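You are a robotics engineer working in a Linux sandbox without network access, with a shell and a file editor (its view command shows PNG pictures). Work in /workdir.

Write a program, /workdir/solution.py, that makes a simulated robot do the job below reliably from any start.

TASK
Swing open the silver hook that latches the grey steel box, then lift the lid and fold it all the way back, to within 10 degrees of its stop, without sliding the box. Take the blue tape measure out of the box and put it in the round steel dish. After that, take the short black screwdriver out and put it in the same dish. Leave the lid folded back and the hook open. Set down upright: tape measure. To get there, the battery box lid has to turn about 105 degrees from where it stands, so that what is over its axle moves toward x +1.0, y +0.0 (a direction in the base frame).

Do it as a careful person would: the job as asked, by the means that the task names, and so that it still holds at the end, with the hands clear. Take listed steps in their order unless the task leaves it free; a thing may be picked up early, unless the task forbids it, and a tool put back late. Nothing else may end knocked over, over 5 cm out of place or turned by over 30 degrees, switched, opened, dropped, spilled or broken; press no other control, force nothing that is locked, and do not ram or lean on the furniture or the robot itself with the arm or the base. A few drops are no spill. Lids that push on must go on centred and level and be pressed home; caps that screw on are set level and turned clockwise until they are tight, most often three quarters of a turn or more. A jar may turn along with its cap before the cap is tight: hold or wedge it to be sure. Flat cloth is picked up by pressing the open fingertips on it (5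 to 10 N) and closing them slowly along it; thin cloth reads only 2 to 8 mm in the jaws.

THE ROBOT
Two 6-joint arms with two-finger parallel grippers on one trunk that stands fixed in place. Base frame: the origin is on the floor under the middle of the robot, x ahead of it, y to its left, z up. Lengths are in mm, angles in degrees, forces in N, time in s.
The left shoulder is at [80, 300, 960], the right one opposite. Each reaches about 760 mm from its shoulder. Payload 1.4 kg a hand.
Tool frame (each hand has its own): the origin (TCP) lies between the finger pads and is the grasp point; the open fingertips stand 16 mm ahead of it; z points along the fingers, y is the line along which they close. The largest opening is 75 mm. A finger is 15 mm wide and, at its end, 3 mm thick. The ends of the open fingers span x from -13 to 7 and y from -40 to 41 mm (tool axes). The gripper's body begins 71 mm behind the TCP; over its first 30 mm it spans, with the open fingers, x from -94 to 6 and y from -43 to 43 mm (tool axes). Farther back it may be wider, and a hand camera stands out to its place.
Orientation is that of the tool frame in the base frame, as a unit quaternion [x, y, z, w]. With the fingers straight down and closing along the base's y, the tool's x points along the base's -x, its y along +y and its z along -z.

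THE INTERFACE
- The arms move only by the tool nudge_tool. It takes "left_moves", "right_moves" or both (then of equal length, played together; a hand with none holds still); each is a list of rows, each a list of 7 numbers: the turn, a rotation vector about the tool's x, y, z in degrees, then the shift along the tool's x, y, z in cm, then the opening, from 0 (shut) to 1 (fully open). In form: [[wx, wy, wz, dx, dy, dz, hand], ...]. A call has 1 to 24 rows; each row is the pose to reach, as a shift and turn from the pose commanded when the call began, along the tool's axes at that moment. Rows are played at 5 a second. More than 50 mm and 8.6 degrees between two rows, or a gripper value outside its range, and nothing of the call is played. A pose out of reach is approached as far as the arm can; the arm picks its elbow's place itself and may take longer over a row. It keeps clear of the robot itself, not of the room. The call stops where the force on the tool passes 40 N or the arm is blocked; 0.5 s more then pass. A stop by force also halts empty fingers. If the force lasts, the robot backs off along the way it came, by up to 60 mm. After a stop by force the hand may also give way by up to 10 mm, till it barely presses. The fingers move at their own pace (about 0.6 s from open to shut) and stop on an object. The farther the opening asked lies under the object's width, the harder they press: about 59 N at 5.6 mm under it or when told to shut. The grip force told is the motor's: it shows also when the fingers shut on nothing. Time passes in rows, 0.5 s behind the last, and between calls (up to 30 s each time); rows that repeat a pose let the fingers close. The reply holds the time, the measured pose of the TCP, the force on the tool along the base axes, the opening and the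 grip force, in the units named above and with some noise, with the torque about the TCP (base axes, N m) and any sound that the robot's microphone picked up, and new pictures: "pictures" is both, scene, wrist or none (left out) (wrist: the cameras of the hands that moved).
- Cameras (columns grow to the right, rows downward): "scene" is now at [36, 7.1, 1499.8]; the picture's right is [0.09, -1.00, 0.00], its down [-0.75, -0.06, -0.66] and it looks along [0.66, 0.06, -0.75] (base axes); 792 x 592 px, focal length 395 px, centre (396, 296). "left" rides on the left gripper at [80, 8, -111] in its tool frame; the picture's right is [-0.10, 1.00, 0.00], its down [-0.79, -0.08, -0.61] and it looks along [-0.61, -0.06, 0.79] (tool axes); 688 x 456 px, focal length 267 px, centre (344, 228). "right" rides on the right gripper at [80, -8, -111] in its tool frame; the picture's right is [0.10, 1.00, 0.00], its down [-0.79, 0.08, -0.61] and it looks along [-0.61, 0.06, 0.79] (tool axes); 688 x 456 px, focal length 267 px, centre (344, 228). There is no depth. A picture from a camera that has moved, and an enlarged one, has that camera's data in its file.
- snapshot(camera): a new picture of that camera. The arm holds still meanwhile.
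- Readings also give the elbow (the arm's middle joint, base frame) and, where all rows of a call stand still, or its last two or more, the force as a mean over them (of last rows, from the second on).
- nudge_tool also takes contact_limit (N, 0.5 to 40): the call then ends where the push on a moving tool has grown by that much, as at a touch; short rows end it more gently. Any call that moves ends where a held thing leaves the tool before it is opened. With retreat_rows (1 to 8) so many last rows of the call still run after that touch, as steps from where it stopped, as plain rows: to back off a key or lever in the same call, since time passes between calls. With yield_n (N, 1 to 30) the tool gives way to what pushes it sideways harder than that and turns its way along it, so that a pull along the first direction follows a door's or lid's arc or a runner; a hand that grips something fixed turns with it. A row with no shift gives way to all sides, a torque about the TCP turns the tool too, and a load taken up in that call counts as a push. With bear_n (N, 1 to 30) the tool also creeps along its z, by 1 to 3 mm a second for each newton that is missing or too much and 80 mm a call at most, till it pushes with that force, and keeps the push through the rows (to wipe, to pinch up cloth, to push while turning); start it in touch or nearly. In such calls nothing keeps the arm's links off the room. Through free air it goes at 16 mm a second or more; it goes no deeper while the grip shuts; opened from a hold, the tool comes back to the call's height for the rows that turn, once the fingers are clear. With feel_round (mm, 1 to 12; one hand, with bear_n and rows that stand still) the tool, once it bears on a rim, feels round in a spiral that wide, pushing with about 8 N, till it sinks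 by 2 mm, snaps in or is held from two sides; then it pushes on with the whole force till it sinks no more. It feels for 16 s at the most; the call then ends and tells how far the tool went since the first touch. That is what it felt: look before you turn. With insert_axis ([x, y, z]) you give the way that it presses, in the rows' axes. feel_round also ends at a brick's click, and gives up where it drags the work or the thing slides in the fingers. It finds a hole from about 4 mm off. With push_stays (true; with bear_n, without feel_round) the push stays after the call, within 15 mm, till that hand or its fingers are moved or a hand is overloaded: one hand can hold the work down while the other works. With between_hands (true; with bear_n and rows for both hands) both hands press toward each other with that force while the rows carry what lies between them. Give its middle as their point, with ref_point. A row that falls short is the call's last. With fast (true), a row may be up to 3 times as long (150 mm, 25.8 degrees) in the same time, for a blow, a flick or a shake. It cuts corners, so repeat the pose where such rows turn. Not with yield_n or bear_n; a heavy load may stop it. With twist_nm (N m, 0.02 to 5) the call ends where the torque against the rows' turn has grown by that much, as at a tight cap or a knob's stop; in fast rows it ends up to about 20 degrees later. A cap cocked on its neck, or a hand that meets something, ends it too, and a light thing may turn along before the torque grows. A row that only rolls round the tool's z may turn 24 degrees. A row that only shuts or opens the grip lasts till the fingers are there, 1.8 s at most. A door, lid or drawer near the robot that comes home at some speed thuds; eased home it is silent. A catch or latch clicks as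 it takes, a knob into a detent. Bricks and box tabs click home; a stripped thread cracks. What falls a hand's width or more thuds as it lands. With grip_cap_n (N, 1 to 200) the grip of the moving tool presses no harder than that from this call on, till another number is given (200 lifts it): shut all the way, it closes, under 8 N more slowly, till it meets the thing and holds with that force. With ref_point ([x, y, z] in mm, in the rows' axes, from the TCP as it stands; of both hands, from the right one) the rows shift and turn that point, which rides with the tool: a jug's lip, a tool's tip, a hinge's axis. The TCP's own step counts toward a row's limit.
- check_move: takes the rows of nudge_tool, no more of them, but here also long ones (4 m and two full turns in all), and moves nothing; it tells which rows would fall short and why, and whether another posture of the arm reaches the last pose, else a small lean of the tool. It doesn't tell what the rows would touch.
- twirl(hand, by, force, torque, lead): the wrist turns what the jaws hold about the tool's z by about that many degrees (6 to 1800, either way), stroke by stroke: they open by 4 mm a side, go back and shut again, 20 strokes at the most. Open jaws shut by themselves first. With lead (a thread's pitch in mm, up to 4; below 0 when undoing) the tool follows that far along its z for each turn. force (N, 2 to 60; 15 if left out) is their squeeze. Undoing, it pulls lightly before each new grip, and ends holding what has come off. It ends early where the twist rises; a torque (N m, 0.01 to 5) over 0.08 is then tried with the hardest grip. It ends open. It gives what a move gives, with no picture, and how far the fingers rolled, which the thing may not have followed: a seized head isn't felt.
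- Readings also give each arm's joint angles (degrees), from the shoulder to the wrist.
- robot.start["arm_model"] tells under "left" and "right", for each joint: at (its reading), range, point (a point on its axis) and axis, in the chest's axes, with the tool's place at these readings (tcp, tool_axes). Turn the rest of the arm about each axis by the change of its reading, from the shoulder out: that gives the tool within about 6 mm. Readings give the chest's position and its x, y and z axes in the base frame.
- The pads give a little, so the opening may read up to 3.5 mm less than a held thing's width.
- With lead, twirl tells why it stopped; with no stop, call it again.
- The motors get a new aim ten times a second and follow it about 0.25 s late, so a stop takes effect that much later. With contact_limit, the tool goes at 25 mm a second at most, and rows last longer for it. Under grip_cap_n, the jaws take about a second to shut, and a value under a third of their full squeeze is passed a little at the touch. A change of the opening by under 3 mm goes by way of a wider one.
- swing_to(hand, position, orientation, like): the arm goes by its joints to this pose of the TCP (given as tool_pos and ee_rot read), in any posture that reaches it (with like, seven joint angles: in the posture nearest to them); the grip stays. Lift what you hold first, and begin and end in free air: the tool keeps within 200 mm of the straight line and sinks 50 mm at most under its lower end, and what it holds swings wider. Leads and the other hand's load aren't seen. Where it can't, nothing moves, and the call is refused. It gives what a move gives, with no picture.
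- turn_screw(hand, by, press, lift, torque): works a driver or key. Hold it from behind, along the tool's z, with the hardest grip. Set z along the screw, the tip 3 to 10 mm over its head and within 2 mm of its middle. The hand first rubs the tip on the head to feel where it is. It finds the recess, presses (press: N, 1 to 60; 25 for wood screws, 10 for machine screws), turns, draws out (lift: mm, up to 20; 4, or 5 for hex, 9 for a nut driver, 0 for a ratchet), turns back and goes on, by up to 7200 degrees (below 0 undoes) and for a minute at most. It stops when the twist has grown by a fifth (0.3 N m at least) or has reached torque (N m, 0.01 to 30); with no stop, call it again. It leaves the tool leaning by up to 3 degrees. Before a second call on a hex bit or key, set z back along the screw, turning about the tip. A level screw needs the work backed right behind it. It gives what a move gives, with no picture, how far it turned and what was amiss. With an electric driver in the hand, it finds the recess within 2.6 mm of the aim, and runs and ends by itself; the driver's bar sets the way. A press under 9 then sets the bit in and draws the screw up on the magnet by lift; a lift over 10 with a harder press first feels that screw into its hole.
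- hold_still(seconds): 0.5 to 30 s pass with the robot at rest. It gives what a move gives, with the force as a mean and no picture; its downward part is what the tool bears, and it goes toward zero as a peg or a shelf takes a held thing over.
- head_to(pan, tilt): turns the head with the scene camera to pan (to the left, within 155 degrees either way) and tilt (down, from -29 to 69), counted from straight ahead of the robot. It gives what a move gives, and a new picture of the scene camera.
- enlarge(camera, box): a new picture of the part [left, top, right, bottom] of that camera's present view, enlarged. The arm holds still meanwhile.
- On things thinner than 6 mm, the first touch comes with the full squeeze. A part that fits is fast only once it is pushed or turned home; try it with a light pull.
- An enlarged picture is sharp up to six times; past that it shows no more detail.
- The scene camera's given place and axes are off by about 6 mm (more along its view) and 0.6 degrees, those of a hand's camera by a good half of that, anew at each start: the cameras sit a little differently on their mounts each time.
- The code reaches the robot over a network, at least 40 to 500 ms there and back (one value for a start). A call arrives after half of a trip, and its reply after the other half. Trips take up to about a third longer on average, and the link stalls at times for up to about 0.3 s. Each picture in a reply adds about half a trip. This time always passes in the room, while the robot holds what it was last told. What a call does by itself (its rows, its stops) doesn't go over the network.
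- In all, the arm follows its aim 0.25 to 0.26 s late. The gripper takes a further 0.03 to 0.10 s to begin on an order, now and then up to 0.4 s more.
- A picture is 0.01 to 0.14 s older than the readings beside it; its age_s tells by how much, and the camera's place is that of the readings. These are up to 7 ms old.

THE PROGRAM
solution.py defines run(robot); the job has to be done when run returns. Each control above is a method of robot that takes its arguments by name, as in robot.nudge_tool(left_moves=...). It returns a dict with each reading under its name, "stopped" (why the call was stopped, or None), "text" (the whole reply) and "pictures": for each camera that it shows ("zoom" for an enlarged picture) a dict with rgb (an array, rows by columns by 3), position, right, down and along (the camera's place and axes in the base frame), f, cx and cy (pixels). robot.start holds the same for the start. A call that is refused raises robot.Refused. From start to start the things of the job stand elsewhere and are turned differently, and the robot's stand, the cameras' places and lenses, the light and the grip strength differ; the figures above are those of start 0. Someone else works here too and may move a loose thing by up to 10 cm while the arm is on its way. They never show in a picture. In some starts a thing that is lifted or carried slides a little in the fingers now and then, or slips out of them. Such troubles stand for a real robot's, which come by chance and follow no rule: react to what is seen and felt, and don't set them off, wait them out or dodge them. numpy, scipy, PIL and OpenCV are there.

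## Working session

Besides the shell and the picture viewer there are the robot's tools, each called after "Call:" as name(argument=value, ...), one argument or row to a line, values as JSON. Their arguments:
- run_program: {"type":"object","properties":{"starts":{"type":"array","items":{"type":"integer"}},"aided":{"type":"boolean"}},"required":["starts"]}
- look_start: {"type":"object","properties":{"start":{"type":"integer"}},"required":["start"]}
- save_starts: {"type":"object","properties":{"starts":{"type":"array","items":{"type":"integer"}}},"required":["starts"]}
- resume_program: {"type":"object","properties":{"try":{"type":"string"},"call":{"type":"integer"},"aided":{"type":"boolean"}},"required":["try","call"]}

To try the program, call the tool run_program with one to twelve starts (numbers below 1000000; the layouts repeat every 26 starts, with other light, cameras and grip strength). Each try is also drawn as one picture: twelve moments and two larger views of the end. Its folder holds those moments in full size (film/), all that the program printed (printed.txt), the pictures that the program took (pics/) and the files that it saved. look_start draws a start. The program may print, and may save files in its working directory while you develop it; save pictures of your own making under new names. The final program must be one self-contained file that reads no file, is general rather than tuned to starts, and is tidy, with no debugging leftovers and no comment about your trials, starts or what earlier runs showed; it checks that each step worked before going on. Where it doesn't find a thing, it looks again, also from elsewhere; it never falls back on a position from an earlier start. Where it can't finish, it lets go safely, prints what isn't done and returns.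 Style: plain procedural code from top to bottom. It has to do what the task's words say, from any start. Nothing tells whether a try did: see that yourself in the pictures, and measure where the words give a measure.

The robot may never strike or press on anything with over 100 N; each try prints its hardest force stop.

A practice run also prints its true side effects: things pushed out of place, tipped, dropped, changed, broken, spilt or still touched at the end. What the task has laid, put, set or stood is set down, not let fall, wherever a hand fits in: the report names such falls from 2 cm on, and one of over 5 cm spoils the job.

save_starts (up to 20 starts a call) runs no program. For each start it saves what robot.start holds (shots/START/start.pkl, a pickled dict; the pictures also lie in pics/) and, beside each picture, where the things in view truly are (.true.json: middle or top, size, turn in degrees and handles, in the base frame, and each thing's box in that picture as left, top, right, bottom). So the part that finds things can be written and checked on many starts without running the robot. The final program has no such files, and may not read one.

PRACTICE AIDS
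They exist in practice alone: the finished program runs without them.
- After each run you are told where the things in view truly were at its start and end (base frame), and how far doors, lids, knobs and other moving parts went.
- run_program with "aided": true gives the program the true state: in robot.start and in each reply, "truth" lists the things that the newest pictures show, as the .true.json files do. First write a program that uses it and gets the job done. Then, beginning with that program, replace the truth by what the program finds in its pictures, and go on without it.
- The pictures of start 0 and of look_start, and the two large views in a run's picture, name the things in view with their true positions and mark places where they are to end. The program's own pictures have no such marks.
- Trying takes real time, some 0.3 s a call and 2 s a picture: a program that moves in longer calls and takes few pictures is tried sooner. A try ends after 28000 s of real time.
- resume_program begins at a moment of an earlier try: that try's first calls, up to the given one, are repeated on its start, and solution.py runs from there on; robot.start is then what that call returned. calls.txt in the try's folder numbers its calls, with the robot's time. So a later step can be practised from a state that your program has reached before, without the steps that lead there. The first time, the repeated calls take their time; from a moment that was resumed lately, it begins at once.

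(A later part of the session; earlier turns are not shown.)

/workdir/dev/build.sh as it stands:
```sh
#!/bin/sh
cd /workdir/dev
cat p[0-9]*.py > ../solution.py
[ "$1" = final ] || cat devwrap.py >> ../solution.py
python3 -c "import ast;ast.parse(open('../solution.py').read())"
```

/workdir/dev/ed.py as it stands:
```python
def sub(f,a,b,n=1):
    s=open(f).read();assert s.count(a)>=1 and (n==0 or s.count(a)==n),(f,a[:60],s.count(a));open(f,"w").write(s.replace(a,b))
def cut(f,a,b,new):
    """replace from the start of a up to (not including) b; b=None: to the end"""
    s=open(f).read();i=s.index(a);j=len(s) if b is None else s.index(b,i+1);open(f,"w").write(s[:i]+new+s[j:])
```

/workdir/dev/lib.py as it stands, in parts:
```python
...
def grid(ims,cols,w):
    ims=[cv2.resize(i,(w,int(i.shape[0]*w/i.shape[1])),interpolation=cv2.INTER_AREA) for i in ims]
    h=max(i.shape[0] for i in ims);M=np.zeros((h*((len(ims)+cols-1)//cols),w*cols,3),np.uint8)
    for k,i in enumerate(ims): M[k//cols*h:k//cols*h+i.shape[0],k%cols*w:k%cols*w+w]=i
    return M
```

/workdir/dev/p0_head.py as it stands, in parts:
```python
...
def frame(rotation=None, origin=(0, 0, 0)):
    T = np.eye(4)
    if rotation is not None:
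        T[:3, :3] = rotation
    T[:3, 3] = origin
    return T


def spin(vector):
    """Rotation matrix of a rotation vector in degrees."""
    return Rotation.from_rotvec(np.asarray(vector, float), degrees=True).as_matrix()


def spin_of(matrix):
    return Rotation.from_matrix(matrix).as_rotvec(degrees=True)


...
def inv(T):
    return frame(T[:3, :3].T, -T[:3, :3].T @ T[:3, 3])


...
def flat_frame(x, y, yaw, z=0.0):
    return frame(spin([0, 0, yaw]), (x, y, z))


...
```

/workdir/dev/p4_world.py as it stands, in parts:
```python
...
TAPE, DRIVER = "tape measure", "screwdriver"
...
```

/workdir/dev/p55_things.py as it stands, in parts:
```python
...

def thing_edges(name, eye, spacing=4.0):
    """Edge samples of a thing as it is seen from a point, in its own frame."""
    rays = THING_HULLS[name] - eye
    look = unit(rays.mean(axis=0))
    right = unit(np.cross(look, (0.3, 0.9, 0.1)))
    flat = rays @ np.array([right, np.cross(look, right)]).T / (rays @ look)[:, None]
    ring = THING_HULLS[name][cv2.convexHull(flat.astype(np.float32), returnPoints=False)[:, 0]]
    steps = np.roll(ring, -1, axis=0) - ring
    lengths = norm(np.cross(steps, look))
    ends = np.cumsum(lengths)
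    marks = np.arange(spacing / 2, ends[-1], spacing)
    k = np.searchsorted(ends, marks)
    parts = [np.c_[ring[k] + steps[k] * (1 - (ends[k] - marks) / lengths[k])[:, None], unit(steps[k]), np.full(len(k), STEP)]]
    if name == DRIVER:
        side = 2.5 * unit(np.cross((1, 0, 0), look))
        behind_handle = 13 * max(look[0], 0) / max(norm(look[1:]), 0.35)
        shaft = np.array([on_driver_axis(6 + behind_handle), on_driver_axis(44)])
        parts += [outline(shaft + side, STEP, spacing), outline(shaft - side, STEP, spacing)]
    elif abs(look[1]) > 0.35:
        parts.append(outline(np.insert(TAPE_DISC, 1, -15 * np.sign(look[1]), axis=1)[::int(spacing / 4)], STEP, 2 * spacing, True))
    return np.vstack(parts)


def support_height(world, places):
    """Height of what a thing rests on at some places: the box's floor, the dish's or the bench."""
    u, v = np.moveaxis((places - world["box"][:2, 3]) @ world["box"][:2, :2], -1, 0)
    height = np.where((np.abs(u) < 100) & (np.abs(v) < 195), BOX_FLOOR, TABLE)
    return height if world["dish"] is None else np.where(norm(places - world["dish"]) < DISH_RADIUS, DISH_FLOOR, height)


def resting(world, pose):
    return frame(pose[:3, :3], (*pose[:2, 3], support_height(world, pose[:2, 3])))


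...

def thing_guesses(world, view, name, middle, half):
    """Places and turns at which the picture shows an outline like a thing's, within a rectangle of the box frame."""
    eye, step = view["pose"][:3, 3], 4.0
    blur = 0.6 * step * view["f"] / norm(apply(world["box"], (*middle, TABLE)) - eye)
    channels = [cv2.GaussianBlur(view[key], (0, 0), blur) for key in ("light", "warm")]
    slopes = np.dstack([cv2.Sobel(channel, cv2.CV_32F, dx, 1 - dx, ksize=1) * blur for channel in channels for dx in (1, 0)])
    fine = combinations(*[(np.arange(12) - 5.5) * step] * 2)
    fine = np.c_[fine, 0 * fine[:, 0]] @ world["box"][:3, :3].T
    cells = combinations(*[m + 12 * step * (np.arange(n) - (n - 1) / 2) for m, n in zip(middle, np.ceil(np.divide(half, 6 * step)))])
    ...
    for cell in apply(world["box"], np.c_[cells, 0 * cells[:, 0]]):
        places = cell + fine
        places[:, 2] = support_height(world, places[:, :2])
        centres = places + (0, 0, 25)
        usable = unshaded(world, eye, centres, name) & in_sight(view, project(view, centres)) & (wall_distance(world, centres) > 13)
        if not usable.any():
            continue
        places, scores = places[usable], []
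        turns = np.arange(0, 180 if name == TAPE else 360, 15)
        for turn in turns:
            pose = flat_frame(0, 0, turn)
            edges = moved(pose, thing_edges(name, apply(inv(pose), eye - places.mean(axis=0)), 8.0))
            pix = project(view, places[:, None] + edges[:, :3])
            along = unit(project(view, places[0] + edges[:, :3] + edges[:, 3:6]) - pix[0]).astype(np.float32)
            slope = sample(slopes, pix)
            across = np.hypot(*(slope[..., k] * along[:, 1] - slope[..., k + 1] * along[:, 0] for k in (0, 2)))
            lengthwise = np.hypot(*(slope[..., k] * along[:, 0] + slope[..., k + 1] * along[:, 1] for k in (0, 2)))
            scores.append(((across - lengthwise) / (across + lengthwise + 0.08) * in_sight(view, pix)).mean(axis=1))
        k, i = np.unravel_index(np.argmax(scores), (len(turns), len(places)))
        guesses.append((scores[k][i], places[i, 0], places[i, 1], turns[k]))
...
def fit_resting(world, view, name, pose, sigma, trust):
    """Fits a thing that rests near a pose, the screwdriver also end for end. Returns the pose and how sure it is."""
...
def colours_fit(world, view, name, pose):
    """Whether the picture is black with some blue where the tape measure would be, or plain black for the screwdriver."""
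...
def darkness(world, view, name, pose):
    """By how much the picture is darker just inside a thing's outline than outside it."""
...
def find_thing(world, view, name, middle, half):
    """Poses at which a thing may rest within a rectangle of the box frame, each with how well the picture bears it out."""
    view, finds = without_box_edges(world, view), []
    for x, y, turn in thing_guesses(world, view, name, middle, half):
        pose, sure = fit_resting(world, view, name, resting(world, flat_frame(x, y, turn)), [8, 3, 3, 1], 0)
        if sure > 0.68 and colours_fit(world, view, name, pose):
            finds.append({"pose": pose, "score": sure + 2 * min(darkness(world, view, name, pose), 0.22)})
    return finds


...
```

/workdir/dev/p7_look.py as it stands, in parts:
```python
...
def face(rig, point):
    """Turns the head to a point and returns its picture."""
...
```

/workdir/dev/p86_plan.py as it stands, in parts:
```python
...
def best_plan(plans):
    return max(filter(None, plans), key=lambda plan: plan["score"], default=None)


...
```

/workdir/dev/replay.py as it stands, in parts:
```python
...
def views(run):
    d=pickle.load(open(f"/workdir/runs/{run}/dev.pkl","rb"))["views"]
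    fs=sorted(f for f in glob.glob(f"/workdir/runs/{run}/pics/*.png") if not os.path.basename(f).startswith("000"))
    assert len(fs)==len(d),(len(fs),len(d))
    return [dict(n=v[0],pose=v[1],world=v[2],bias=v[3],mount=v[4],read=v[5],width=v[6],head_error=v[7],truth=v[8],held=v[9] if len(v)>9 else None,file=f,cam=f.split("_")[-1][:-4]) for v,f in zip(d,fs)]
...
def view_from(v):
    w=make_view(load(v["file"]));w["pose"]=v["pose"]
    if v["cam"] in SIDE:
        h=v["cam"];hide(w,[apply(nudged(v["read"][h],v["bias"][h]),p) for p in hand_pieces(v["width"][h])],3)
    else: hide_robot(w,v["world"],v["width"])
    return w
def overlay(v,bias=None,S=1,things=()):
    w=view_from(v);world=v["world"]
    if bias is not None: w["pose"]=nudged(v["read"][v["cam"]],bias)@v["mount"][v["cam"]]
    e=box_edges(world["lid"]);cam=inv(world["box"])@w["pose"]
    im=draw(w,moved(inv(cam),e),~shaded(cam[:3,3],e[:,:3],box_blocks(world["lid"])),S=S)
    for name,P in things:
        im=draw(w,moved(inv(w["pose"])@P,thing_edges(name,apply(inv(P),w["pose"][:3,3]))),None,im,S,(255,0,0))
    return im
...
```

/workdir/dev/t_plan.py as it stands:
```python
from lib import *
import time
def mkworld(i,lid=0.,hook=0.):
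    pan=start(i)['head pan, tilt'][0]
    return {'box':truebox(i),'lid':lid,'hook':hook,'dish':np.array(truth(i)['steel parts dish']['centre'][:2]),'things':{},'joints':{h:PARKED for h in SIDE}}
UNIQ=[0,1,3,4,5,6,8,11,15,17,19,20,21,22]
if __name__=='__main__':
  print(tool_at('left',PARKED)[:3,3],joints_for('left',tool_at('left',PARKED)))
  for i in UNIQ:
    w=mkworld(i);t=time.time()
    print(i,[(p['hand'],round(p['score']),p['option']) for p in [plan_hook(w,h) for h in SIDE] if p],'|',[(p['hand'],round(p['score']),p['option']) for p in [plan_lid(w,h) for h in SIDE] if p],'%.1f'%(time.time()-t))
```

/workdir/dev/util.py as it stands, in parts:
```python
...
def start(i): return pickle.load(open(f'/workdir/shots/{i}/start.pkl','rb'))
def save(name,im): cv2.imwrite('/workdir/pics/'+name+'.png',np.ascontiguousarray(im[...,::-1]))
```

```bash
cd /workdir/dev; cat p4_world.py; cat devwrap.py; sed -n 99,145p p7_look.py
```

```text
# ---------------------------------------------------------------- clearance and free paths

DISH_RADIUS, DISH_RIM, DISH_FLOOR = 75.0, 802.0, 774.0
BOX_FLOOR = 764.0
# A thing's frame lies under its middle as it should stand or lie, with x along its length.
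TAPE, DRIVER = "tape measure", "screwdriver"
THING_BLOCKS = {TAPE: [((-36, -16, 0), (36, 16, 48)), ((-26, -16, 48), (26, 16, 66))],
                DRIVER: [((-47, -17, 0), (5, 17, 33)), ((5, -3, 13), (47, 3, 19))]}
WEIGHT = {TAPE: 2.6, DRIVER: 0.8}
LID_BLOCKS = [((-100, -195, 884), (100, 195, LID_TOP)), ((-120, 60, 899), (-100, 130, 902)), ((-113, -4, 890), (-100, 4, 897))]
HOOK_BLOCKS = [((-109, -13, 848), (-100, 7, 904)), ((-124, -13.3, 877), (-109, -8.3, 897))]
# Beside and behind the strip of bench on which the job lies, other things stand: keep above them.
CLUTTER_BLOCKS = [((125, -900, 700), (1200, 900, 825)), ((-200, 235, 700), (125, 900, 800)),
                  ((110, 400, 700), (1200, 900, 965)), ((330, -900, 700), (1200, 900, 900))]
TRUNK_BLOCKS = [((-80, -415, 860), (152, 415, 895)), ((-80, -45, 860), (15, 45, 1560)),
                ((15, 255, 860), (120, 345, 1000)), ((15, -345, 860), (120, -255, 1000))]


def line_of(a, b, spacing):
    a, b = np.array(a, float), np.array(b, float)
    return a + np.linspace(0, 1, int(np.ceil(norm(b - a) / spacing)) + 1)[:, None] * (b - a)


def finger_points(opening, spacing=7.0):
    """Points along the edges of both fingers, in the tool frame."""
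    points = []
    for side in (1, -1):
        cuts = np.array([[(x, side * (opening / 2 + y), z) for x in (far, 7) for y in (0, thick)] for z, far, thick in FINGER_CUTS])
        for a, b in zip(cuts, cuts[1:]):
            points += [line_of(p, q, spacing if p[2] > -20 else 2 * spacing)[:-1] for p, q in zip(a, b)]
        points += [line_of(cut[1], cut[3], 2 * spacing)[1:-1] for cut in cuts]
    return np.vstack(points)


def palm_balls(hand):
    """The gripper's body and its camera as balls (x, y, z, radius) in the tool frame."""
    balls = [(x, y, -75, 14) for x in (-82, -56, -30, -5) for y in (-32, -11, 11, 32)]
    balls += [(-44, 0, z, 32) for z in (-105, -135, -165)] + [(-80, 0, -105, 14), (85, 8 * SIDE[hand], -120, 21)]
    return np.array(balls + [(x, 4 * SIDE[hand], -123, 8) for x in range(-5, 70, 12)], float)


def hand_balls(hand, opening):
    fingers = finger_points(opening)
    return np.vstack([np.c_[fingers, np.zeros(len(fingers))], palm_balls(hand)])


def arm_balls(hand, joints):
    """Centres and radii of balls that cover the arm from the elbow to the wrist."""
    chain = arm_chain(hand, joints)[0]
    shoulder, elbow, pitch_joint, wrist = (chain[..., i, :] for i in range(4))
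    motor = unit(np.cross(wrist - pitch_joint, np.cross(UP, elbow - shoulder + pitch_joint - shoulder)))
    centres = [shoulder + (elbow - shoulder) * 0.7, elbow, pitch_joint, wrist, wrist + 50 * motor]
    centres += [elbow + (pitch_joint - elbow) * share for share in (0.2, 0.4, 0.6, 0.8)]
    return np.stack(centres, axis=-2), np.array([45, 60, 45, 38, 45, 48, 45, 42, 42], float)


def block_distance(columns, low, high):
    x, y, z = (np.abs(column - (a + b) / 2) - (b - a) / 2 for column, a, b in zip(columns, low, high))
    outside = np.sqrt(np.maximum(x, 0) ** 2 + np.maximum(y, 0) ** 2 + np.maximum(z, 0) ** 2)
    return outside + np.minimum(np.maximum(np.maximum(x, y), z), 0)


def blocks_distance(points, T, blocks):
    local = apply(inv(T), points.reshape(-1, 3)).T.astype(np.float32, order="C")
    return np.min([block_distance(local, low, high) for low, high in blocks], axis=0).reshape(points.shape[:-1])


def dish_distance(world, points):
    radius, over = norm(points[..., :2] - world["dish"]), points[..., 2] - DISH_RIM
    wall = np.maximum(radius - DISH_RADIUS, 69 + 0.25 * np.minimum(over, 0) - radius)
    return np.hypot(np.maximum(wall, 0), np.maximum(over, 0)) + np.minimum(np.maximum(wall, over), 0)


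def centres_of(poses, balls):
    return balls[:, :3] @ poses[:, :3, :3].transpose(0, 2, 1) + poses[:, None, :3, 3]


def wall_distance(world, points):
    u, v, z = np.moveaxis(apply(inv(world["box"]), points).astype(np.float32), -1, 0)
    du, dv = np.abs(u) - 98.5, np.abs(v) - 193.5
    across = np.hypot(np.maximum(du, 0), np.maximum(dv, 0)) + np.minimum(np.maximum(du, dv), 0)
    return np.hypot(np.maximum(np.abs(across) - 1.5, 0), np.maximum(z - RIM, 0))


def room_distance(world, points, without=()):
    """Distance of points (base frame) from everything but the arms and the parts named in without."""
    box = world["box"]
    parts = [wall_distance(world, points), blocks_distance(points, box, CLUTTER_BLOCKS), blocks_distance(points, np.eye(4), TRUNK_BLOCKS) - 6]
    if "floor" not in without:
        parts.append(points[..., 2] - BOX_FLOOR)
    if "lid" not in without:
        parts.append(blocks_distance(points, box @ lid_frame(world["lid"]), LID_BLOCKS))
    if "hook" not in without:
        parts.append(blocks_distance(points, box @ hook_frame(world["hook"]), HOOK_BLOCKS))
    if world["dish"] is not None and "dish" not in without:
        parts.append(dish_distance(world, points))
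    for name, T in world["things"].items():
        if name not in without:
            parts.append(blocks_distance(points, T, THING_BLOCKS[name]))
    return np.min(parts, axis=0)


def clearance(world, hand, tools, balls, without=()):
    """Least gap between the arm (with these balls on its tool) and the room, for each tool pose."""
    joints = joints_for(hand, tools)[0]
    centres, radii = arm_balls(hand, joints)
    points = np.concatenate([centres_of(tools, balls), centres], axis=1)
    radii = np.r_[balls[:, 3], radii]
    gap = (room_distance(world, points, without) - radii).min(axis=1)
    other = OTHER[hand]
    other_centres, other_radii = arm_balls(other, world["joints"][other])
    other_hand = apply(tool_at(other, world["joints"][other]), [(-40, 0, -50), (-44, 0, -120), (85, 0, -120)])
    other_centres, other_radii = np.vstack([other_centres, other_hand]), np.r_[other_radii, 90, 50, 30]
    apart = norm(points[:, radii > 13, None] - other_centres) - radii[radii > 13, None] - other_radii
    return np.minimum(gap, apart.min(axis=(1, 2)) - 30)


def joint_line(a, b, spacing=2.0):
    return a + np.linspace(0, 1, int(np.ceil(np.abs((b - a) * (1, 1, 0.8, 0.5, 0.4, 0.3)).max() / spacing)) + 2)[:, None] * (b - a)


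def free_path(world, hand, start, goal, balls, margin):
    """Corners of a path in joint angles that keeps clear of the room, or None."""
    ends = tool_at(hand, np.array([start, goal]))
    end_gaps = clearance(world, hand, ends, balls)
    least_room = min(4.0, joints_for(hand, ends)[1].min() - 1)

    def is_free(a, b):
        tools = tool_at(hand, joint_line(a, b))
        if joints_for(hand, tools)[1].min() < least_room:
            return False
        needed = np.minimum(margin, (end_gaps - 3 + 0.2 * norm(tools[:, None, :3, 3] - ends[:, :3, 3])).min(axis=1))
        return all((clearance(world, hand, tools[k::3], balls) >= needed[k::3]).all() for k in range(min(3, len(tools))))

    def lifted(q):
        for rise in (40, 90, 150, 220):
            T = tool_at(hand, q)
            T[2, 3] += rise
            higher, room = joints_for(hand, T)
            if room > 4:
                yield higher

    trees = [[[start]], [[goal]]]
    guesses = [start, goal, *lifted(start), *lifted(goal)]
    if is_free(start, goal):
        return [start, goal]
    for attempt in range(350):
        if attempt + 2 < len(guesses):
            aim = guesses[attempt + 2]
        else:
            a, b = (guesses[i] for i in RANDOM.integers(len(guesses), size=2))
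            aim = a + RANDOM.random() * (b - a) + RANDOM.normal(size=6) * (0.3 + attempt / 150) * (10, 20, 20, 15, 10, 10)
        reached = []
        for tree in trees:
            branch = min(tree, key=lambda corners: norm(corners[-1] - aim))
            if is_free(branch[-1], aim):
                tree.append(branch + [aim])
                reached.append(tree[-1])
        if len(reached) == 2:
            corners = reached[0] + reached[1][-2::-1]
            path = [start]
            while len(corners) > 1:
                skip = next(k for k in range(len(corners) - 1, 0, -1) if k == 1 or is_free(corners[0], corners[k]))
                corners = corners[skip:]
                path.append(corners[0])
            return path
    return None



# ---------------------------------------------------------------- DEV ONLY
import time as _time, pickle as _pickle
np.set_printoptions(precision=1, suppress=True, linewidth=200)
_run, _play, _fit = run, play, fit_edges
_S = {"n": 0, "log": [], "t0": _time.process_time(), "fits": []}


class _Spy:
    def __init__(self, robot):
        self._r = robot
    def __getattr__(self, name):
        a = getattr(self._r, name)
        if name in ("start", "Refused") or not callable(a):
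            return a
        def call(**kw):
            _S["n"] += 1
            r = a(**kw)
            if "time" in r: _S["t"] = r["time"]
            if r.get("truth") and r.get("pictures"):
                _S["truth"] = r["truth"]
                _truth(r["truth"])
            for line in r.get("text", "").split("\n"):
                if not line.startswith(("left_", "right_", "time", "chest", "head pan")) and any(w in line.lower() for w in ("out of reach", "sound", "thud", "click", "hear", "micro", "left the", "slid", "stop")): _say("TEXT", line[:200])
            if r.get("stopped"): _say("TEXT STOP", name, repr(r["stopped"]), " | ".join(l for l in r["text"].split("\n") if not l.startswith(("left_", "right_", "time", "chest", "head pan")))[:500])
            return r
        return call


def _pose(B, P):
    if P is None: return None
    S = inv(B) @ P
    return np.r_[S[:3, 3], np.degrees(np.arctan2(S[1, 0], S[0, 0]))]


def _truth(T):
    T = {t["name"]: t for t in T}
    if "battery box hook" in T:
        h = T["battery box hook"]; a = np.array(h["axis"]); p = np.array(h["pivot"]) + 106 * a
        _S["B"] = flat_frame(p[0], p[1], np.degrees(np.arctan2(a[1], a[0])))
    if "B" not in _S: return
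    out = {}
    for n, t in T.items():
        if n in ("tape measure", "stubby screwdriver", "steel parts dish"):
            out[n[:4]] = "%s tilt %s" % (_pose(_S["B"], flat_frame(t["centre"][0], t["centre"][1], t["yaw"], t["foot_top_z"][0])).round().astype(int).tolist(), t["tilt"])
        elif "battery box" in n and "now" in t: out[n[-4:]] = t["now"]
    out["box"] = _pose(np.eye(4), _S["B"]).round()[[0, 1, 3]].tolist()
    new = {k: v for k, v in out.items() if _S.setdefault("last", {}).get(k) != v}
    _S["last"].update(out)
    if new: _say("    TRUTH", new)


def _say(*a):
    with open("log.txt", "a") as f:
        print("[%d %.0fs]" % (_S["n"], _S.get("t", 0)), *a, file=f)


def play(rig, hand, poses, step=25.0, opening=None):
    import sys
    _S["rig"] = rig
    q0 = rig["world"]["joints"][hand]
    r = _play(rig, hand, poses, step, opening)
    f = sys._getframe(1)
    f = f.f_back if f.f_code.co_name == "sweep" else f
    who = f.f_code.co_name + "<" + f.f_back.f_code.co_name
    B = rig["world"]["box"] if rig["world"]["box"] is not None else np.eye(4)
    err = (rig["read"][hand][:3, 3] - poses[-1][:3, 3]) @ B[:3, :3]
    _say(who, hand[0], "at", apply(inv(B), true_pose(rig, hand)[:3, 3]), "lag", err, "F", rig["force"][hand] @ B[:3, :3], "w", rig["width"][hand], "" if r else "STOPPED")
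    _S["log"].append((hand, who, q0, joints_for(hand, poses[-1])[0], joints_for(hand, rig["read"][hand])[0]))
    return r


def fit_edges(view, model, mean, sigma, search=2, ceiling=1.0):
    import sys
    out = _fit(view, model, mean, sigma, search, ceiling)
    f = sys._getframe(1)
    while f.f_code.co_name.startswith("<") or f.f_code.co_name == "best_fit": f = f.f_back
    if f.f_code.co_name not in ("hook_angle", "fit_thing", "fit_box_from_head", "find_dish"):
        _say("  fit", f.f_code.co_name, out[0], "share %.2f n %d" % out[1:3], "se", out[3])
    return out


def _traced(name, show):
    import sys
    g = sys._getframe(0).f_globals
    if name not in g: return
    fn = g[name]
    def call(*a, **k):
        t = _time.process_time()
        out = fn(*a, **k)
        _say("  " + name, show(out, a), "cpu %.1f" % (_time.process_time() - t))
        return out
    g[name] = call


def _plan(p, a):
    return None if p is None else {k: (np.round(v, 1).tolist() if not isinstance(v, str) else v) for k, v in p.items() if k in ("hand", "score", "option", "opening")} | {"rest": p.get("rests") is not None, "drag": p.get("drag") is not None}


_traced("hook_angle", lambda o, a: o)
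_traced("fit_box_from_head", lambda o, a: (o[0], round(o[2], 2), o[3], a[2:]))
_traced("find_thing", lambda o, a: (a[2], best_plan(o) and (_pose(a[0]["box"], best_plan(o)["pose"]), "sc%d" % (100 * best_plan(o)["score"]))))
_traced("see_again", lambda o, a: (a[2], _pose(a[0]["box"], o)))
_traced("fit_thing", lambda o, a: (a[2][:4], _pose(a[0]["box"], o[0]), round(o[1], 2)))
_traced("find_dish", lambda o, a: o is not None and apply(inv(a[0]["box"]), (*o, 0)))
_traced("locate_dish", lambda o, a: (o, apply(inv(a[0]["world"]["box"]), (*a[0]["world"]["dish"], 0))))
_traced("lower_to_rest", lambda o, a: (round(float(o),1), "planned", _pose(a[0]["world"]["box"], a[2])))
_traced("take_hold", lambda o, a: (o, a[1]))
_traced("lift", lambda o, a: (o, a[1]))
_traced("free_path", lambda o, a: o and len(o))
for _n in [n for n in list(globals()) if n.startswith("plan_")]:
    _traced(_n, _plan)
for _n in ("hand_view", "head_view", "face"):
    def _keep(o, a):
        rig = a[0]
        _S["fits"].append((_S["n"], o["pose"], {k: v for k, v in rig["world"].items()}, dict(rig["bias"]), dict(rig["mount"]), dict(rig["read"]), dict(rig["width"]), rig["head_error"], _S.get("truth"), dict(rig["held"])))
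        _S["fits"][-1] = _pickle.loads(_pickle.dumps(_S["fits"][-1]))
        return ""
    _traced(_n, _keep)


_bsd, _see_load = best_set_down, see_load


def see_load(rig, hand, view):
    before = rig["held"][hand]
    _see_load(rig, hand, view)
    name, now = rig["held"][hand]
    if rig["held"][hand] is not before:
        _say("  in_hand SLID", name, apply(now, GRIP_POINT[name]) - apply(before[1], GRIP_POINT[name]), spin_of(now[:3, :3] @ before[1][:3, :3].T))


def best_set_down(*a):
    import sys
    o = _bsd(*a)
    if sys._getframe(1).f_code.co_name == "set_down":
        _say("  best_set_down", _plan(o, a), o and _pose(a[0]["box"], o["spot"]))
    return o


def run(robot):
    try:
        _run(_Spy(robot))
    finally:
        _say("end cpu %.0f" % (_time.process_time() - _S["t0"]))
        _pickle.dump({"log": _S["log"], "views": _S["fits"]}, open("dev.pkl", "wb"))
            rig["bias"][hand] = x
            view["pose"] = true_pose(rig, hand) @ mount
            return view, errors[:3].max() < 1
    return view, False


def locate_dish(rig, hand, view, box_seen):
    """Finds the dish in a hand's view. Where the box isn't seen, the dish also corrects the hand's lean and height."""
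    world = rig["world"]
    doubt = np.array([2.5, 2.5, 0.1, 0.1, 0.1, 6]) * (0.25 if box_seen else 1)

    def model(x, with_visibility):
        camera = nudged(rig["read"][hand], x[2:]) @ rig["mount"][hand]
        placed = moved(frame(None, (*x[:2], 0)), DISH_EDGES)
        return moved(inv(camera), placed), with_visibility and unshaded(dict(world, dish=x[:2]), camera[:3, 3], placed[:, :3])

    for guess in [world["dish"]] + dish_guesses(view, world["dish"], 120):
        x, share, count, _ = fit_edges(view, model, np.r_[guess, rig["bias"][hand]], np.r_[6, 6, doubt])
        in_place = norm(x[:2] - world["dish"]) < 12
        if share > 0.7 and count > 28 if in_place else share + greyness(view, x[:2]) > 1 and count > 40:
            world["dish"], rig["bias"][hand] = x[:2], x[2:]
            view["pose"] = true_pose(rig, hand) @ rig["mount"][hand]
            return True
    return False


def see_again(world, view, name):
    """The pose of a thing at the place where it was, or None."""
    fits = [fit_resting(world, view, name, world["things"][name], [6 * k, 4 * k, 4 * k, 1], 4) for k in (0.5, 1)]
    pose, sure = max(fits, key=lambda fit: fit[1])
    return pose if sure > 0.64 else None


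def hook_angle(world, view):
    """The hook's angle in a picture, or None if it isn't clear to see."""
    to_camera, edges = inv(view["pose"]) @ world["box"], hook_edges()
    eye = inv(to_camera)[:3, 3]
    view = coarser(view, 1.8 * norm(eye - HOOK_PIVOT))

    def model(x, with_visibility):
        turned = moved(frame(None, x[1:]) @ hook_frame(x[0]), edges)
        blocks = box_blocks(world["lid"]) + [(frame(None, x[1:]) @ hook_frame(x[0]), *part) for part in HOOK_PARTS]
        return moved(to_camera, turned), with_visibility and ~shaded(eye, turned[:, :3], blocks)

    fits = [fit_edges(view, model, [guess, 0, 0, 0], [4, 0.7, 0.7, 0.7], search=1) for guess in range(0, 80, 10)]
    x, share, count, _ = max(fits, key=lambda fit: fit[1] * min(fit[2], 50))
    return x[0] if share > 0.6 and count > 30 else None
```

```bash
cd /workdir/dev; cat > mkresume.py <<'EOF'
"""python mkresume.py RUN... : appends the state of earlier tries to solution.py (dev only)"""
import sys,pickle,base64
S=[]
for r in sys.argv[1:]:
    v=pickle.load(open(f"/workdir/runs/{r}/dev.pkl","rb"))["views"]
    v=[x for x in v if x[2]["lid"]>90]
    n,pose,world,bias,mount,read,width,head_error,truth,held=v[min(6,len(v)-1)]
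    S.append(dict(box=world["box"].tolist(),lid=float(world["lid"]),hook=float(world["hook"]),dish=list(map(float,world["dish"])),bias={k:x.tolist() for k,x in bias.items()},mount={k:x.tolist() for k,x in mount.items()},head_error=head_error.tolist()))
open("/workdir/solution.py","a").write("\n\n_RESUME = %r\n"%S[0])
EOF
cat >> devwrap.py <<'EOF'


_run2 = run


def run(robot):
    import sys
    g = sys._getframe(0).f_globals
    if "left" not in robot.start.get("pictures", {}):
        robot.start.setdefault("pictures", {}).update(left=None, right=None)
        def load(rig, pan):
            R, w = _RESUME, rig["world"]
            w.update(box=np.array(R["box"]), lid=R["lid"], hook=R["hook"], dish=np.array(R["dish"]))
            rig["bias"].update({k: np.array(v) for k, v in R["bias"].items()})
            rig["mount"].update({k: np.array(v) for k, v in R["mount"].items()})
            rig["head_error"] = np.array(R["head_error"])
            g["locate_box"] = real
        real = g["locate_box"]
        nothing = lambda *a: None
        g.update(calibrate_camera=nothing, raise_arms=nothing, locate_box=load, open_hook=nothing, open_lid=nothing)
    _run2(robot)
EOF
./build.sh; python mkresume.py 017_start76; tail -c 300 ../solution.py; grep -n "def check_box" -A22 p80_box.py
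```

```text
head_error': [[0.9999736720901509, -0.004377927493457772, -0.005786957525334114, -0.14723352907753195], [0.004347477552558537, 0.9999766947565196, -0.005263970246345701, 1.6869679556937172], [0.005809867938946403, 0.005238672989073174, 0.9999694004017542, 1.5190509651429238], [0.0, 0.0, 0.0, 1.0]]}
205:def check_box(rig):
206-    """Makes sure that the lid is still folded back and, where the head can see it, that the hook is still open."""
207-    park_both(rig)
208-    if not lid_is_back(rig):
209-        raise GiveUp("the lid has fallen shut")
210-    angle = hook_angle(rig["world"], view_of_box(rig))
211-    if angle is not None and angle < HOOK_STOP - 25:
212-        raise GiveUp("the hook has swung back")
```

Call:
resume_program(
  try="017_start76",
  call=82,
  aided=true,
)

```text
start 76: the program ran to its end; ended at 465 s after 105 calls; force stops 0; side effects: none; picture: runs/022_start76/film.png
truly, at the start (base frame, mm): battery box hook middle [491.0, 65.0, 880.0], turned to 0.0 degrees (shut 0.0, open 70.0); battery box lid middle [573.0, -5.0, 904.0], turned to -0.0 degrees (shut 0.0, open 105.0); tape measure middle [530.0, -35.0, 797.0], turned -135.0 degrees; dish top [255.0, -291.0, 774.0], turned 94.0 degrees; steel parts dish middle [255.0, -291.0, 781.0], turned 94.0 degrees; marker pen middle [444.0, -359.0, 769.0], turned -132.0 degrees; grey propeller middle [475.0, -404.0, 765.0], turned -129.0 degrees; orange propeller middle [521.0, -443.0, 765.0], turned -139.0 degrees; washer middle [487.0, -555.0, 761.0], turned -135.0 degrees; cell key middle [677.0, -199.0, 783.0], slid to -0.0 (shut 0.0, open 2.0); washer middle [521.0, -571.0, 761.0], turned -135.0 degrees; cell checker middle [687.0, -207.0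, 773.0], turned -127.0 degrees; steel battery box middle [573.0, -7.0, 821.0], turned -135.0 degrees; charger's balance board middle [742.0, -339.0, 772.0], turned -145.0 degrees; balance board lead middle [740.0, -422.0, 770.0]; fireproof charging slab top [788.0, -301.0, 766.0], turned -135.0 degrees
truly, at the end (base frame, mm): battery box hook middle [478.0, 52.0, 857.0], turned to 70.0 degrees (shut 0.0, open 70.0); battery box lid middle [678.0, -111.0, 980.0], turned to 105.0 degrees (shut 0.0, open 105.0); tape measure middle [272.0, -265.0, 807.0], turned 150.0 degrees; dish top [255.0, -292.0, 774.0], turned 94.0 degrees; stubby screwdriver middle [223.0, -299.0, 790.0], turned 117.0 degrees; steel parts dish middle [255.0, -292.0, 781.0], turned 94.0 degrees
truly, parts that move: battery box hook turns from 0 (shut) to 70 (open) degrees: 0 at the start, 0 to 70 on the way, 70 at the end; battery box lid turns from 0 (shut) to 105 (open) degrees: -0 at the start, -0 to 105 on the way, 105 at the end; cell key slides from 0 (shut) to 2 (open) mm: -0 at the start, -0 to -0 on the way, -0 at the end; current dial turns from 0 (shut) to 120 (open) degrees: 0 at the start, 0 to 0 on the way, 0 at the end; start key slides from 0 (shut) to 2 (open) mm: -0 at the start, -0 to -0 on the way, -0 at the end
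Done: hook open, lid folded back, tape measure and screwdriver in the dish.
```

```bash
cd /workdir/dev; rm -rf /tmp/dev_bak7; cp -r . /tmp/dev_bak7; cat p0_head.py | sed -n 1,98p; cat lib.py | head -40; cat t_any.py; cat ed.py; grep -n "FINGER_CUTS =" -A3 p*.py
```

```text
"""Unlatch and open the steel box, then move the tape measure and the screwdriver to the dish.

Lengths are in mm and angles in degrees. The box frame has its origin on the floor under the
middle of the box; u runs from the front to the hinges, v to the left and z up.
"""
import functools

import cv2
import numpy as np
from scipy import ndimage
from scipy.spatial.transform import Rotation

TABLE = 760.0
RIM = 883.0
LID_TOP = 908.0
HINGE = np.array([102.0, 0.0, 884.0])
HOOK_PIVOT = np.array([-106.0, 0.0, 855.0])
LID_STOP = 105.0
LID_TIPPED = 90.0
LID_WEIGHT = 3.2
HOOK_STOP = 70.0
UP = np.array([0.0, 0.0, 1.0])
SIDE = {"left": 1.0, "right": -1.0}
OTHER = {"left": "right", "right": "left"}
RANDOM = np.random.default_rng(0)


class GiveUp(Exception):
    """A step cannot be finished."""


# ---------------------------------------------------------------- geometry

def frame(rotation=None, origin=(0, 0, 0)):
    T = np.eye(4)
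    if rotation is not None:
        T[:3, :3] = rotation
    T[:3, 3] = origin
    return T


def spin(vector):
    """Rotation matrix of a rotation vector in degrees."""
    return Rotation.from_rotvec(np.asarray(vector, float), degrees=True).as_matrix()


def spin_of(matrix):
    return Rotation.from_matrix(matrix).as_rotvec(degrees=True)


def turn_about(point, vector):
    R = spin(vector)
    return frame(R, point - R @ point)


def apply(T, points):
    return np.asarray(points, float) @ T[:3, :3].T + T[:3, 3]


def inv(T):
    return frame(T[:3, :3].T, -T[:3, :3].T @ T[:3, 3])


def norm(vectors):
    return np.linalg.norm(vectors, axis=-1)


def unit(vectors):
    vectors = np.asarray(vectors, float)
    return vectors / (norm(vectors)[..., None] + 1e-12)


def wrap(angle, period=360.0):
    return (angle + period / 2) % period - period / 2


def flat_frame(x, y, yaw, z=0.0):
    return frame(spin([0, 0, yaw]), (x, y, z))


def frames(rotations, origins):
    shape = np.broadcast_shapes(rotations.shape[:-2], np.shape(origins)[:-1])
    T = np.zeros(shape + (4, 4))
    T[..., :3, :3], T[..., :3, 3], T[..., 3, 3] = rotations, origins, 1
    return T


def combinations(*ranges):
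    return np.stack(np.meshgrid(*ranges, indexing="ij"), axis=-1).reshape(-1, len(ranges)).astype(float)


def lid_frame(angle):
    return turn_about(HINGE, [0, angle, 0])


def hook_frame(angle):
    return turn_about(HOOK_PIVOT, [angle, 0, 0])

import glob
from util import *
for _f in sorted(glob.glob('/workdir/dev/p[0-9]*.py')): exec(compile(open(_f).read(),_f,'exec'))
def draw(view,edges,seen=None,im=None,S=2,col=(0,255,0)):
    if im is None:
        im=cv2.resize((255*(view['rgb']/255.)**0.7).astype(np.uint8),None,fx=S,fy=S,interpolation=cv2.INTER_CUBIC)
        cs,_=cv2.findContours(cv2.resize(view['hidden'],None,fx=S,fy=S,interpolation=0),cv2.RETR_LIST,cv2.CHAIN_APPROX_SIMPLE);cv2.drawContours(im,cs,-1,(0,128,255),1)
    p=pixels(view,edges[:,:3]);ok=(edges[:,2]>10)&(True if seen is None else seen)
    for x,y in p[ok]:
        if abs(x)<3000 and abs(y)<3000: cv2.circle(im,(int(round((x+.5)*S-.5)),int(round((y+.5)*S-.5))),1,col,-1)
    return im
def grid(ims,cols,w):
    ims=[cv2.resize(i,(w,int(i.shape[0]*w/i.shape[1])),interpolation=cv2.INTER_AREA) for i in ims]
    h=max(i.shape[0] for i in ims);M=np.zeros((h*((len(ims)+cols-1)//cols),w*cols,3),np.uint8)
    for k,i in enumerate(ims): M[k//cols*h:k//cols*h+i.shape[0],k%cols*w:k%cols*w+w]=i
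    return M
from t_carry import *
def case(seed):
    rng=np.random.default_rng(1000+seed)
    i=int(rng.integers(26));w=mkworld(i,105.,70.);B=w["box"];name=(TAPE,DRIVER)[seed%3==2]
    w["things"]={DRIVER:B@flat_frame(-10,60,-90,764)} if name==TAPE else {}
    while True:
        l=np.r_[rng.uniform(-90,90),rng.uniform(-185,-20 if name==TAPE else 100),rng.uniform(-180,180)].round()
        P=B@flat_frame(*l,764);balls=THING_BALLS[name]
        if (room_distance(w,centres_of(P[None],balls),("floor",))-balls[:,3]).min()>1:
            w["things"][name]=P;return i,w,name,l
if __name__=="__main__":
  for seed in range(int(sys.argv[1]),int(sys.argv[2])):
    i,w,name,l=case(seed);t=time.time()
    p=best_plan([best_grip(w,h,name,w["things"][name]) for h in SIDE]);kind="grip"
    if p is None: p=plan_drag(w,name);kind="drag" if p else "FAIL"
    print(kind,seed,"L%d"%i,name[:4],l,p and (round(p["score"]),p["option"].astype(int).tolist()),"%.0fs"%(time.time()-t),flush=True)
def sub(f,a,b,n=1):
    s=open(f).read();assert s.count(a)>=1 and (n==0 or s.count(a)==n),(f,a[:60],s.count(a));open(f,"w").write(s.replace(a,b))
def cut(f,a,b,new):
    """replace from the start of a up to (not including) b; b=None: to the end"""
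    s=open(f).read();i=s.index(a);j=len(s) if b is None else s.index(b,i+1);open(f,"w").write(s[:i]+new+s[j:])
p1_arm.py:70:FINGER_CUTS = [(16, -9, 3), (0, -21, 5), (-13, -35, 7), (-30, -58, 15), (-38, -92, 19), (-47, -92, 22), (-68, -92, 24)]
p1_arm.py-71-
p1_arm.py-72-
p1_arm.py-73-def corners_of(low, high):
```

```bash
cd /workdir/dev; cat t_carry.py; cat replay.py; cat brief2.py
```

```text
from t_plan import *
import sys
def sim(w,name,log):
    for k in range(5):
        t=time.time()
        try: p=plan_move(w,name)
        except GiveUp as e: log.append("GIVEUP");return False
        if p is None: log.append("NONE %.0fs"%(time.time()-t));return False
        if p["drag"] is not None:
            pt=apply(w["things"][name],GRIP_POINT[name])
            w["things"][name]=p["drag"]@w["things"][name]
            S=inv(w["box"])@w["things"][name]
            log.append("drag %s %.0f %s->(%d,%d,%d) %.0fs"%(p["hand"][0],p["score"],str(p["option"].astype(int).tolist()).replace(" ",""),S[0,3],S[1,3],spin_of(S[:3,:3])[2],time.time()-t));continue
        way=best_set_down(w,p["hand"],name,p["held"],p["rests"] or spots_in_dish(w,name,p["short"]))
        if way is None: log.append("no way");return False
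        w["things"][name]=way["spot"];S=inv(w["box"])@way["spot"]
        log.append("%s %.0f o%d%s->(%d,%d,%d) %.0f %.0fs"%(p["hand"][0],p["score"],p["opening"],str(p["option"].astype(int).tolist()).replace(" ",""),S[0,3],S[1,3],spin_of(S[:3,:3])[2],way["score"],time.time()-t))
        if p["rests"] is None: log.append("short %d"%p["short"]);return True
if __name__=="__main__":
  for i in map(int,sys.argv[1:]):
    w=mkworld(i,105.,70.)
    w["things"]={TAPE:w["box"]@flat_frame(-11,-50,-90,764),DRIVER:w["box"]@flat_frame(-10,60,-90,764)}
    for name in (TAPE,DRIVER):
        log=[];sim(w,name,log);print("L%d"%i,name[:4]," | ".join(log),flush=True)
from lib import *
import os
def views(run):
    d=pickle.load(open(f"/workdir/runs/{run}/dev.pkl","rb"))["views"]
    fs=sorted(f for f in glob.glob(f"/workdir/runs/{run}/pics/*.png") if not os.path.basename(f).startswith("000"))
    assert len(fs)==len(d),(len(fs),len(d))
    return [dict(n=v[0],pose=v[1],world=v[2],bias=v[3],mount=v[4],read=v[5],width=v[6],head_error=v[7],truth=v[8],held=v[9] if len(v)>9 else None,file=f,cam=f.split("_")[-1][:-4]) for v,f in zip(d,fs)]
def rig_of(v,held=None):
    return dict(world=v["world"],bias=dict(v["bias"]),mount=dict(v["mount"]),read=dict(v["read"]),width=v["width"],head_error=v["head_error"],held={h:held for h in SIDE})
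def view_from(v):
    w=make_view(load(v["file"]));w["pose"]=v["pose"]
    if v["cam"] in SIDE:
        h=v["cam"];hide(w,[apply(nudged(v["read"][h],v["bias"][h]),p) for p in hand_pieces(v["width"][h])],3)
    else: hide_robot(w,v["world"],v["width"])
    return w
def overlay(v,bias=None,S=1,things=()):
    w=view_from(v);world=v["world"]
    if bias is not None: w["pose"]=nudged(v["read"][v["cam"]],bias)@v["mount"][v["cam"]]
    e=box_edges(world["lid"]);cam=inv(world["box"])@w["pose"]
    im=draw(w,moved(inv(cam),e),~shaded(cam[:3,3],e[:,:3],box_blocks(world["lid"])),S=S)
    for name,P in things:
        im=draw(w,moved(inv(w["pose"])@P,thing_edges(name,apply(inv(P),w["pose"][:3,3]))),None,im,S,(255,0,0))
    return im
def true_things(v):
    T={t["name"]:t for t in v["truth"] or []};out={}
    B=v["world"]["box"]
    return {TAPE:B@flat_frame(-11,-50,-90,764),DRIVER:B@flat_frame(-10,60,-90,764)}
import sys,re
keys=("TEXT heard","TEXT STOP","TRUTH","plan_move","take_hold (False","lift (False","find_thing","in_hand","best_set_down")
for d in sys.argv[1:]:
    print("==",d);on=False
    for l in open(d+"/log.txt"):
        on=on or "find_thing" in l
        if on and any(k in l for k in keys):
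            l=re.sub(r"\s+"," ",l).replace("array(","").replace("'","").replace("tape measure","tape").replace("screwdriver","drv")
            l=re.sub(r"cpu [\d.]+ $","",l);l=re.sub(r"(\d)\.\d*",r"\1",l)
            for a,b in (("opening: ","o"),("score: ","s"),("option: ",""),("rest: False, ",""),("drag: False",""),("hand: ",""),(", ",","),(" tilt 0",""),(" ,",","),("best_set_down","bsd"),("find_thing","find")): l=l.replace(a,b)
            print(l[:130])
```

```bash
cd /workdir/dev; python - <<'EOF'
from ed import *
f="p55_things.py"
sub(f,'''def thing_edges(name, eye, spacing=4.0):''','''# A tape measure that has fallen may lie flat on a face. This is its pose then, seen from the ground under its middle.
STANCE = {False: np.eye(4), True: frame(spin((-90, 0, 0)), (0, -33, 16.3))}


def lies_flat(pose):
    return bool(pose[2, 2] < 0.5)


def thing_edges(name, eye, spacing=4.0):''')
sub(f,'''(*pose[:2, 3], support_height(world, pose[:2, 3])))''','''(*pose[:2, 3], support_height(world, pose[:2, 3]) + STANCE[lies_flat(pose)][2, 3]))''')
sub(f,"def thing_guesses(world, view, name, middle, half):","def thing_guesses(world, view, name, flat, middle, half):")
sub(f,'''        turns = np.arange(0, 180 if name == TAPE else 360, 15)
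        for turn in turns:
            pose = flat_frame(0, 0, turn)
''','''        turns = np.arange(0, 180 if name == TAPE and not flat else 360, 15)
        for turn in turns:
            pose = flat_frame(0, 0, turn) @ STANCE[flat]
''')
cut(f,'''    for x, y, turn in thing_guesses(world, view, name, middle, half):''','''    return finds''','''    for flat in (False, True) if name == TAPE else (False,):
        for x, y, turn in thing_guesses(world, view, name, flat, middle, half):
            pose, sure = fit_resting(world, view, name, resting(world, flat_frame(x, y, turn) @ STANCE[flat]), [8, 3, 3, 1], 0)
            if sure > 0.68 and colours_fit(world, view, name, pose):
                finds.append({"pose": pose, "score": sure + 2 * min(darkness(world, view, name, pose), 0.22)})
''')
EOF
python - <<'EOF'
from replay import *
import time
V=views("020_start136")
ims=[]
for v in V:
    if v["n"]<92 or v["cam"]=="scene": continue
    w=view_from(v);world=v["world"];world["things"].pop(TAPE,None)
    t=time.time()
    f=find_thing(world,w,TAPE,(-20,-60),(95,130))
    print(v["n"],v["cam"],[(lies_flat(x["pose"]),round(x["score"],2),(inv(world["box"])@x["pose"]@inv(STANCE[lies_flat(x["pose"])]))[:3,3].round(),spin_of((inv(world["box"])@x["pose"]@inv(STANCE[lies_flat(x["pose"])]))[:3,:3])[2].round()) for x in f],"%.1fs"%(time.time()-t))
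    b=best_plan(f)
    if b: ims.append(overlay(v,things=[(TAPE,b["pose"])]))
save("flat",grid(ims[:4],2,700))
EOF
```

```text
94 zoom [] 2.4s
96 zoom [(True, 1.08, array([-35., -67., 764.]), np.float64(108.0))] 6.0s
98 zoom [] 1.7s
100 zoom [(True, 1.14, array([-32., -66., 764.]), np.float64(13.0))] 2.8s
102 zoom [(True, 1.16, array([-35., -67., 764.]), np.float64(108.0))] 4.3s
106 right [(True, 0.64, array([-38., -61., 764.]), np.float64(107.0)), (True, 0.64, array([-38., -61., 764.]), np.float64(107.0))] 3.9s
110 right [(False, 0.44, array([-42., -59., 764.]), np.float64(24.0))] 2.6s
113 right [] 1.8s
116 right [(True, 1.08, array([-36., -63., 764.]), np.float64(107.0))] 3.6s
123 left [] 2.4s
130 right [(True, 1.12, array([-35., -69., 764.]), np.float64(105.0)), (True, 1.01, array([-34., -68., 764.]), np.float64(8.0))] 2.6s
```

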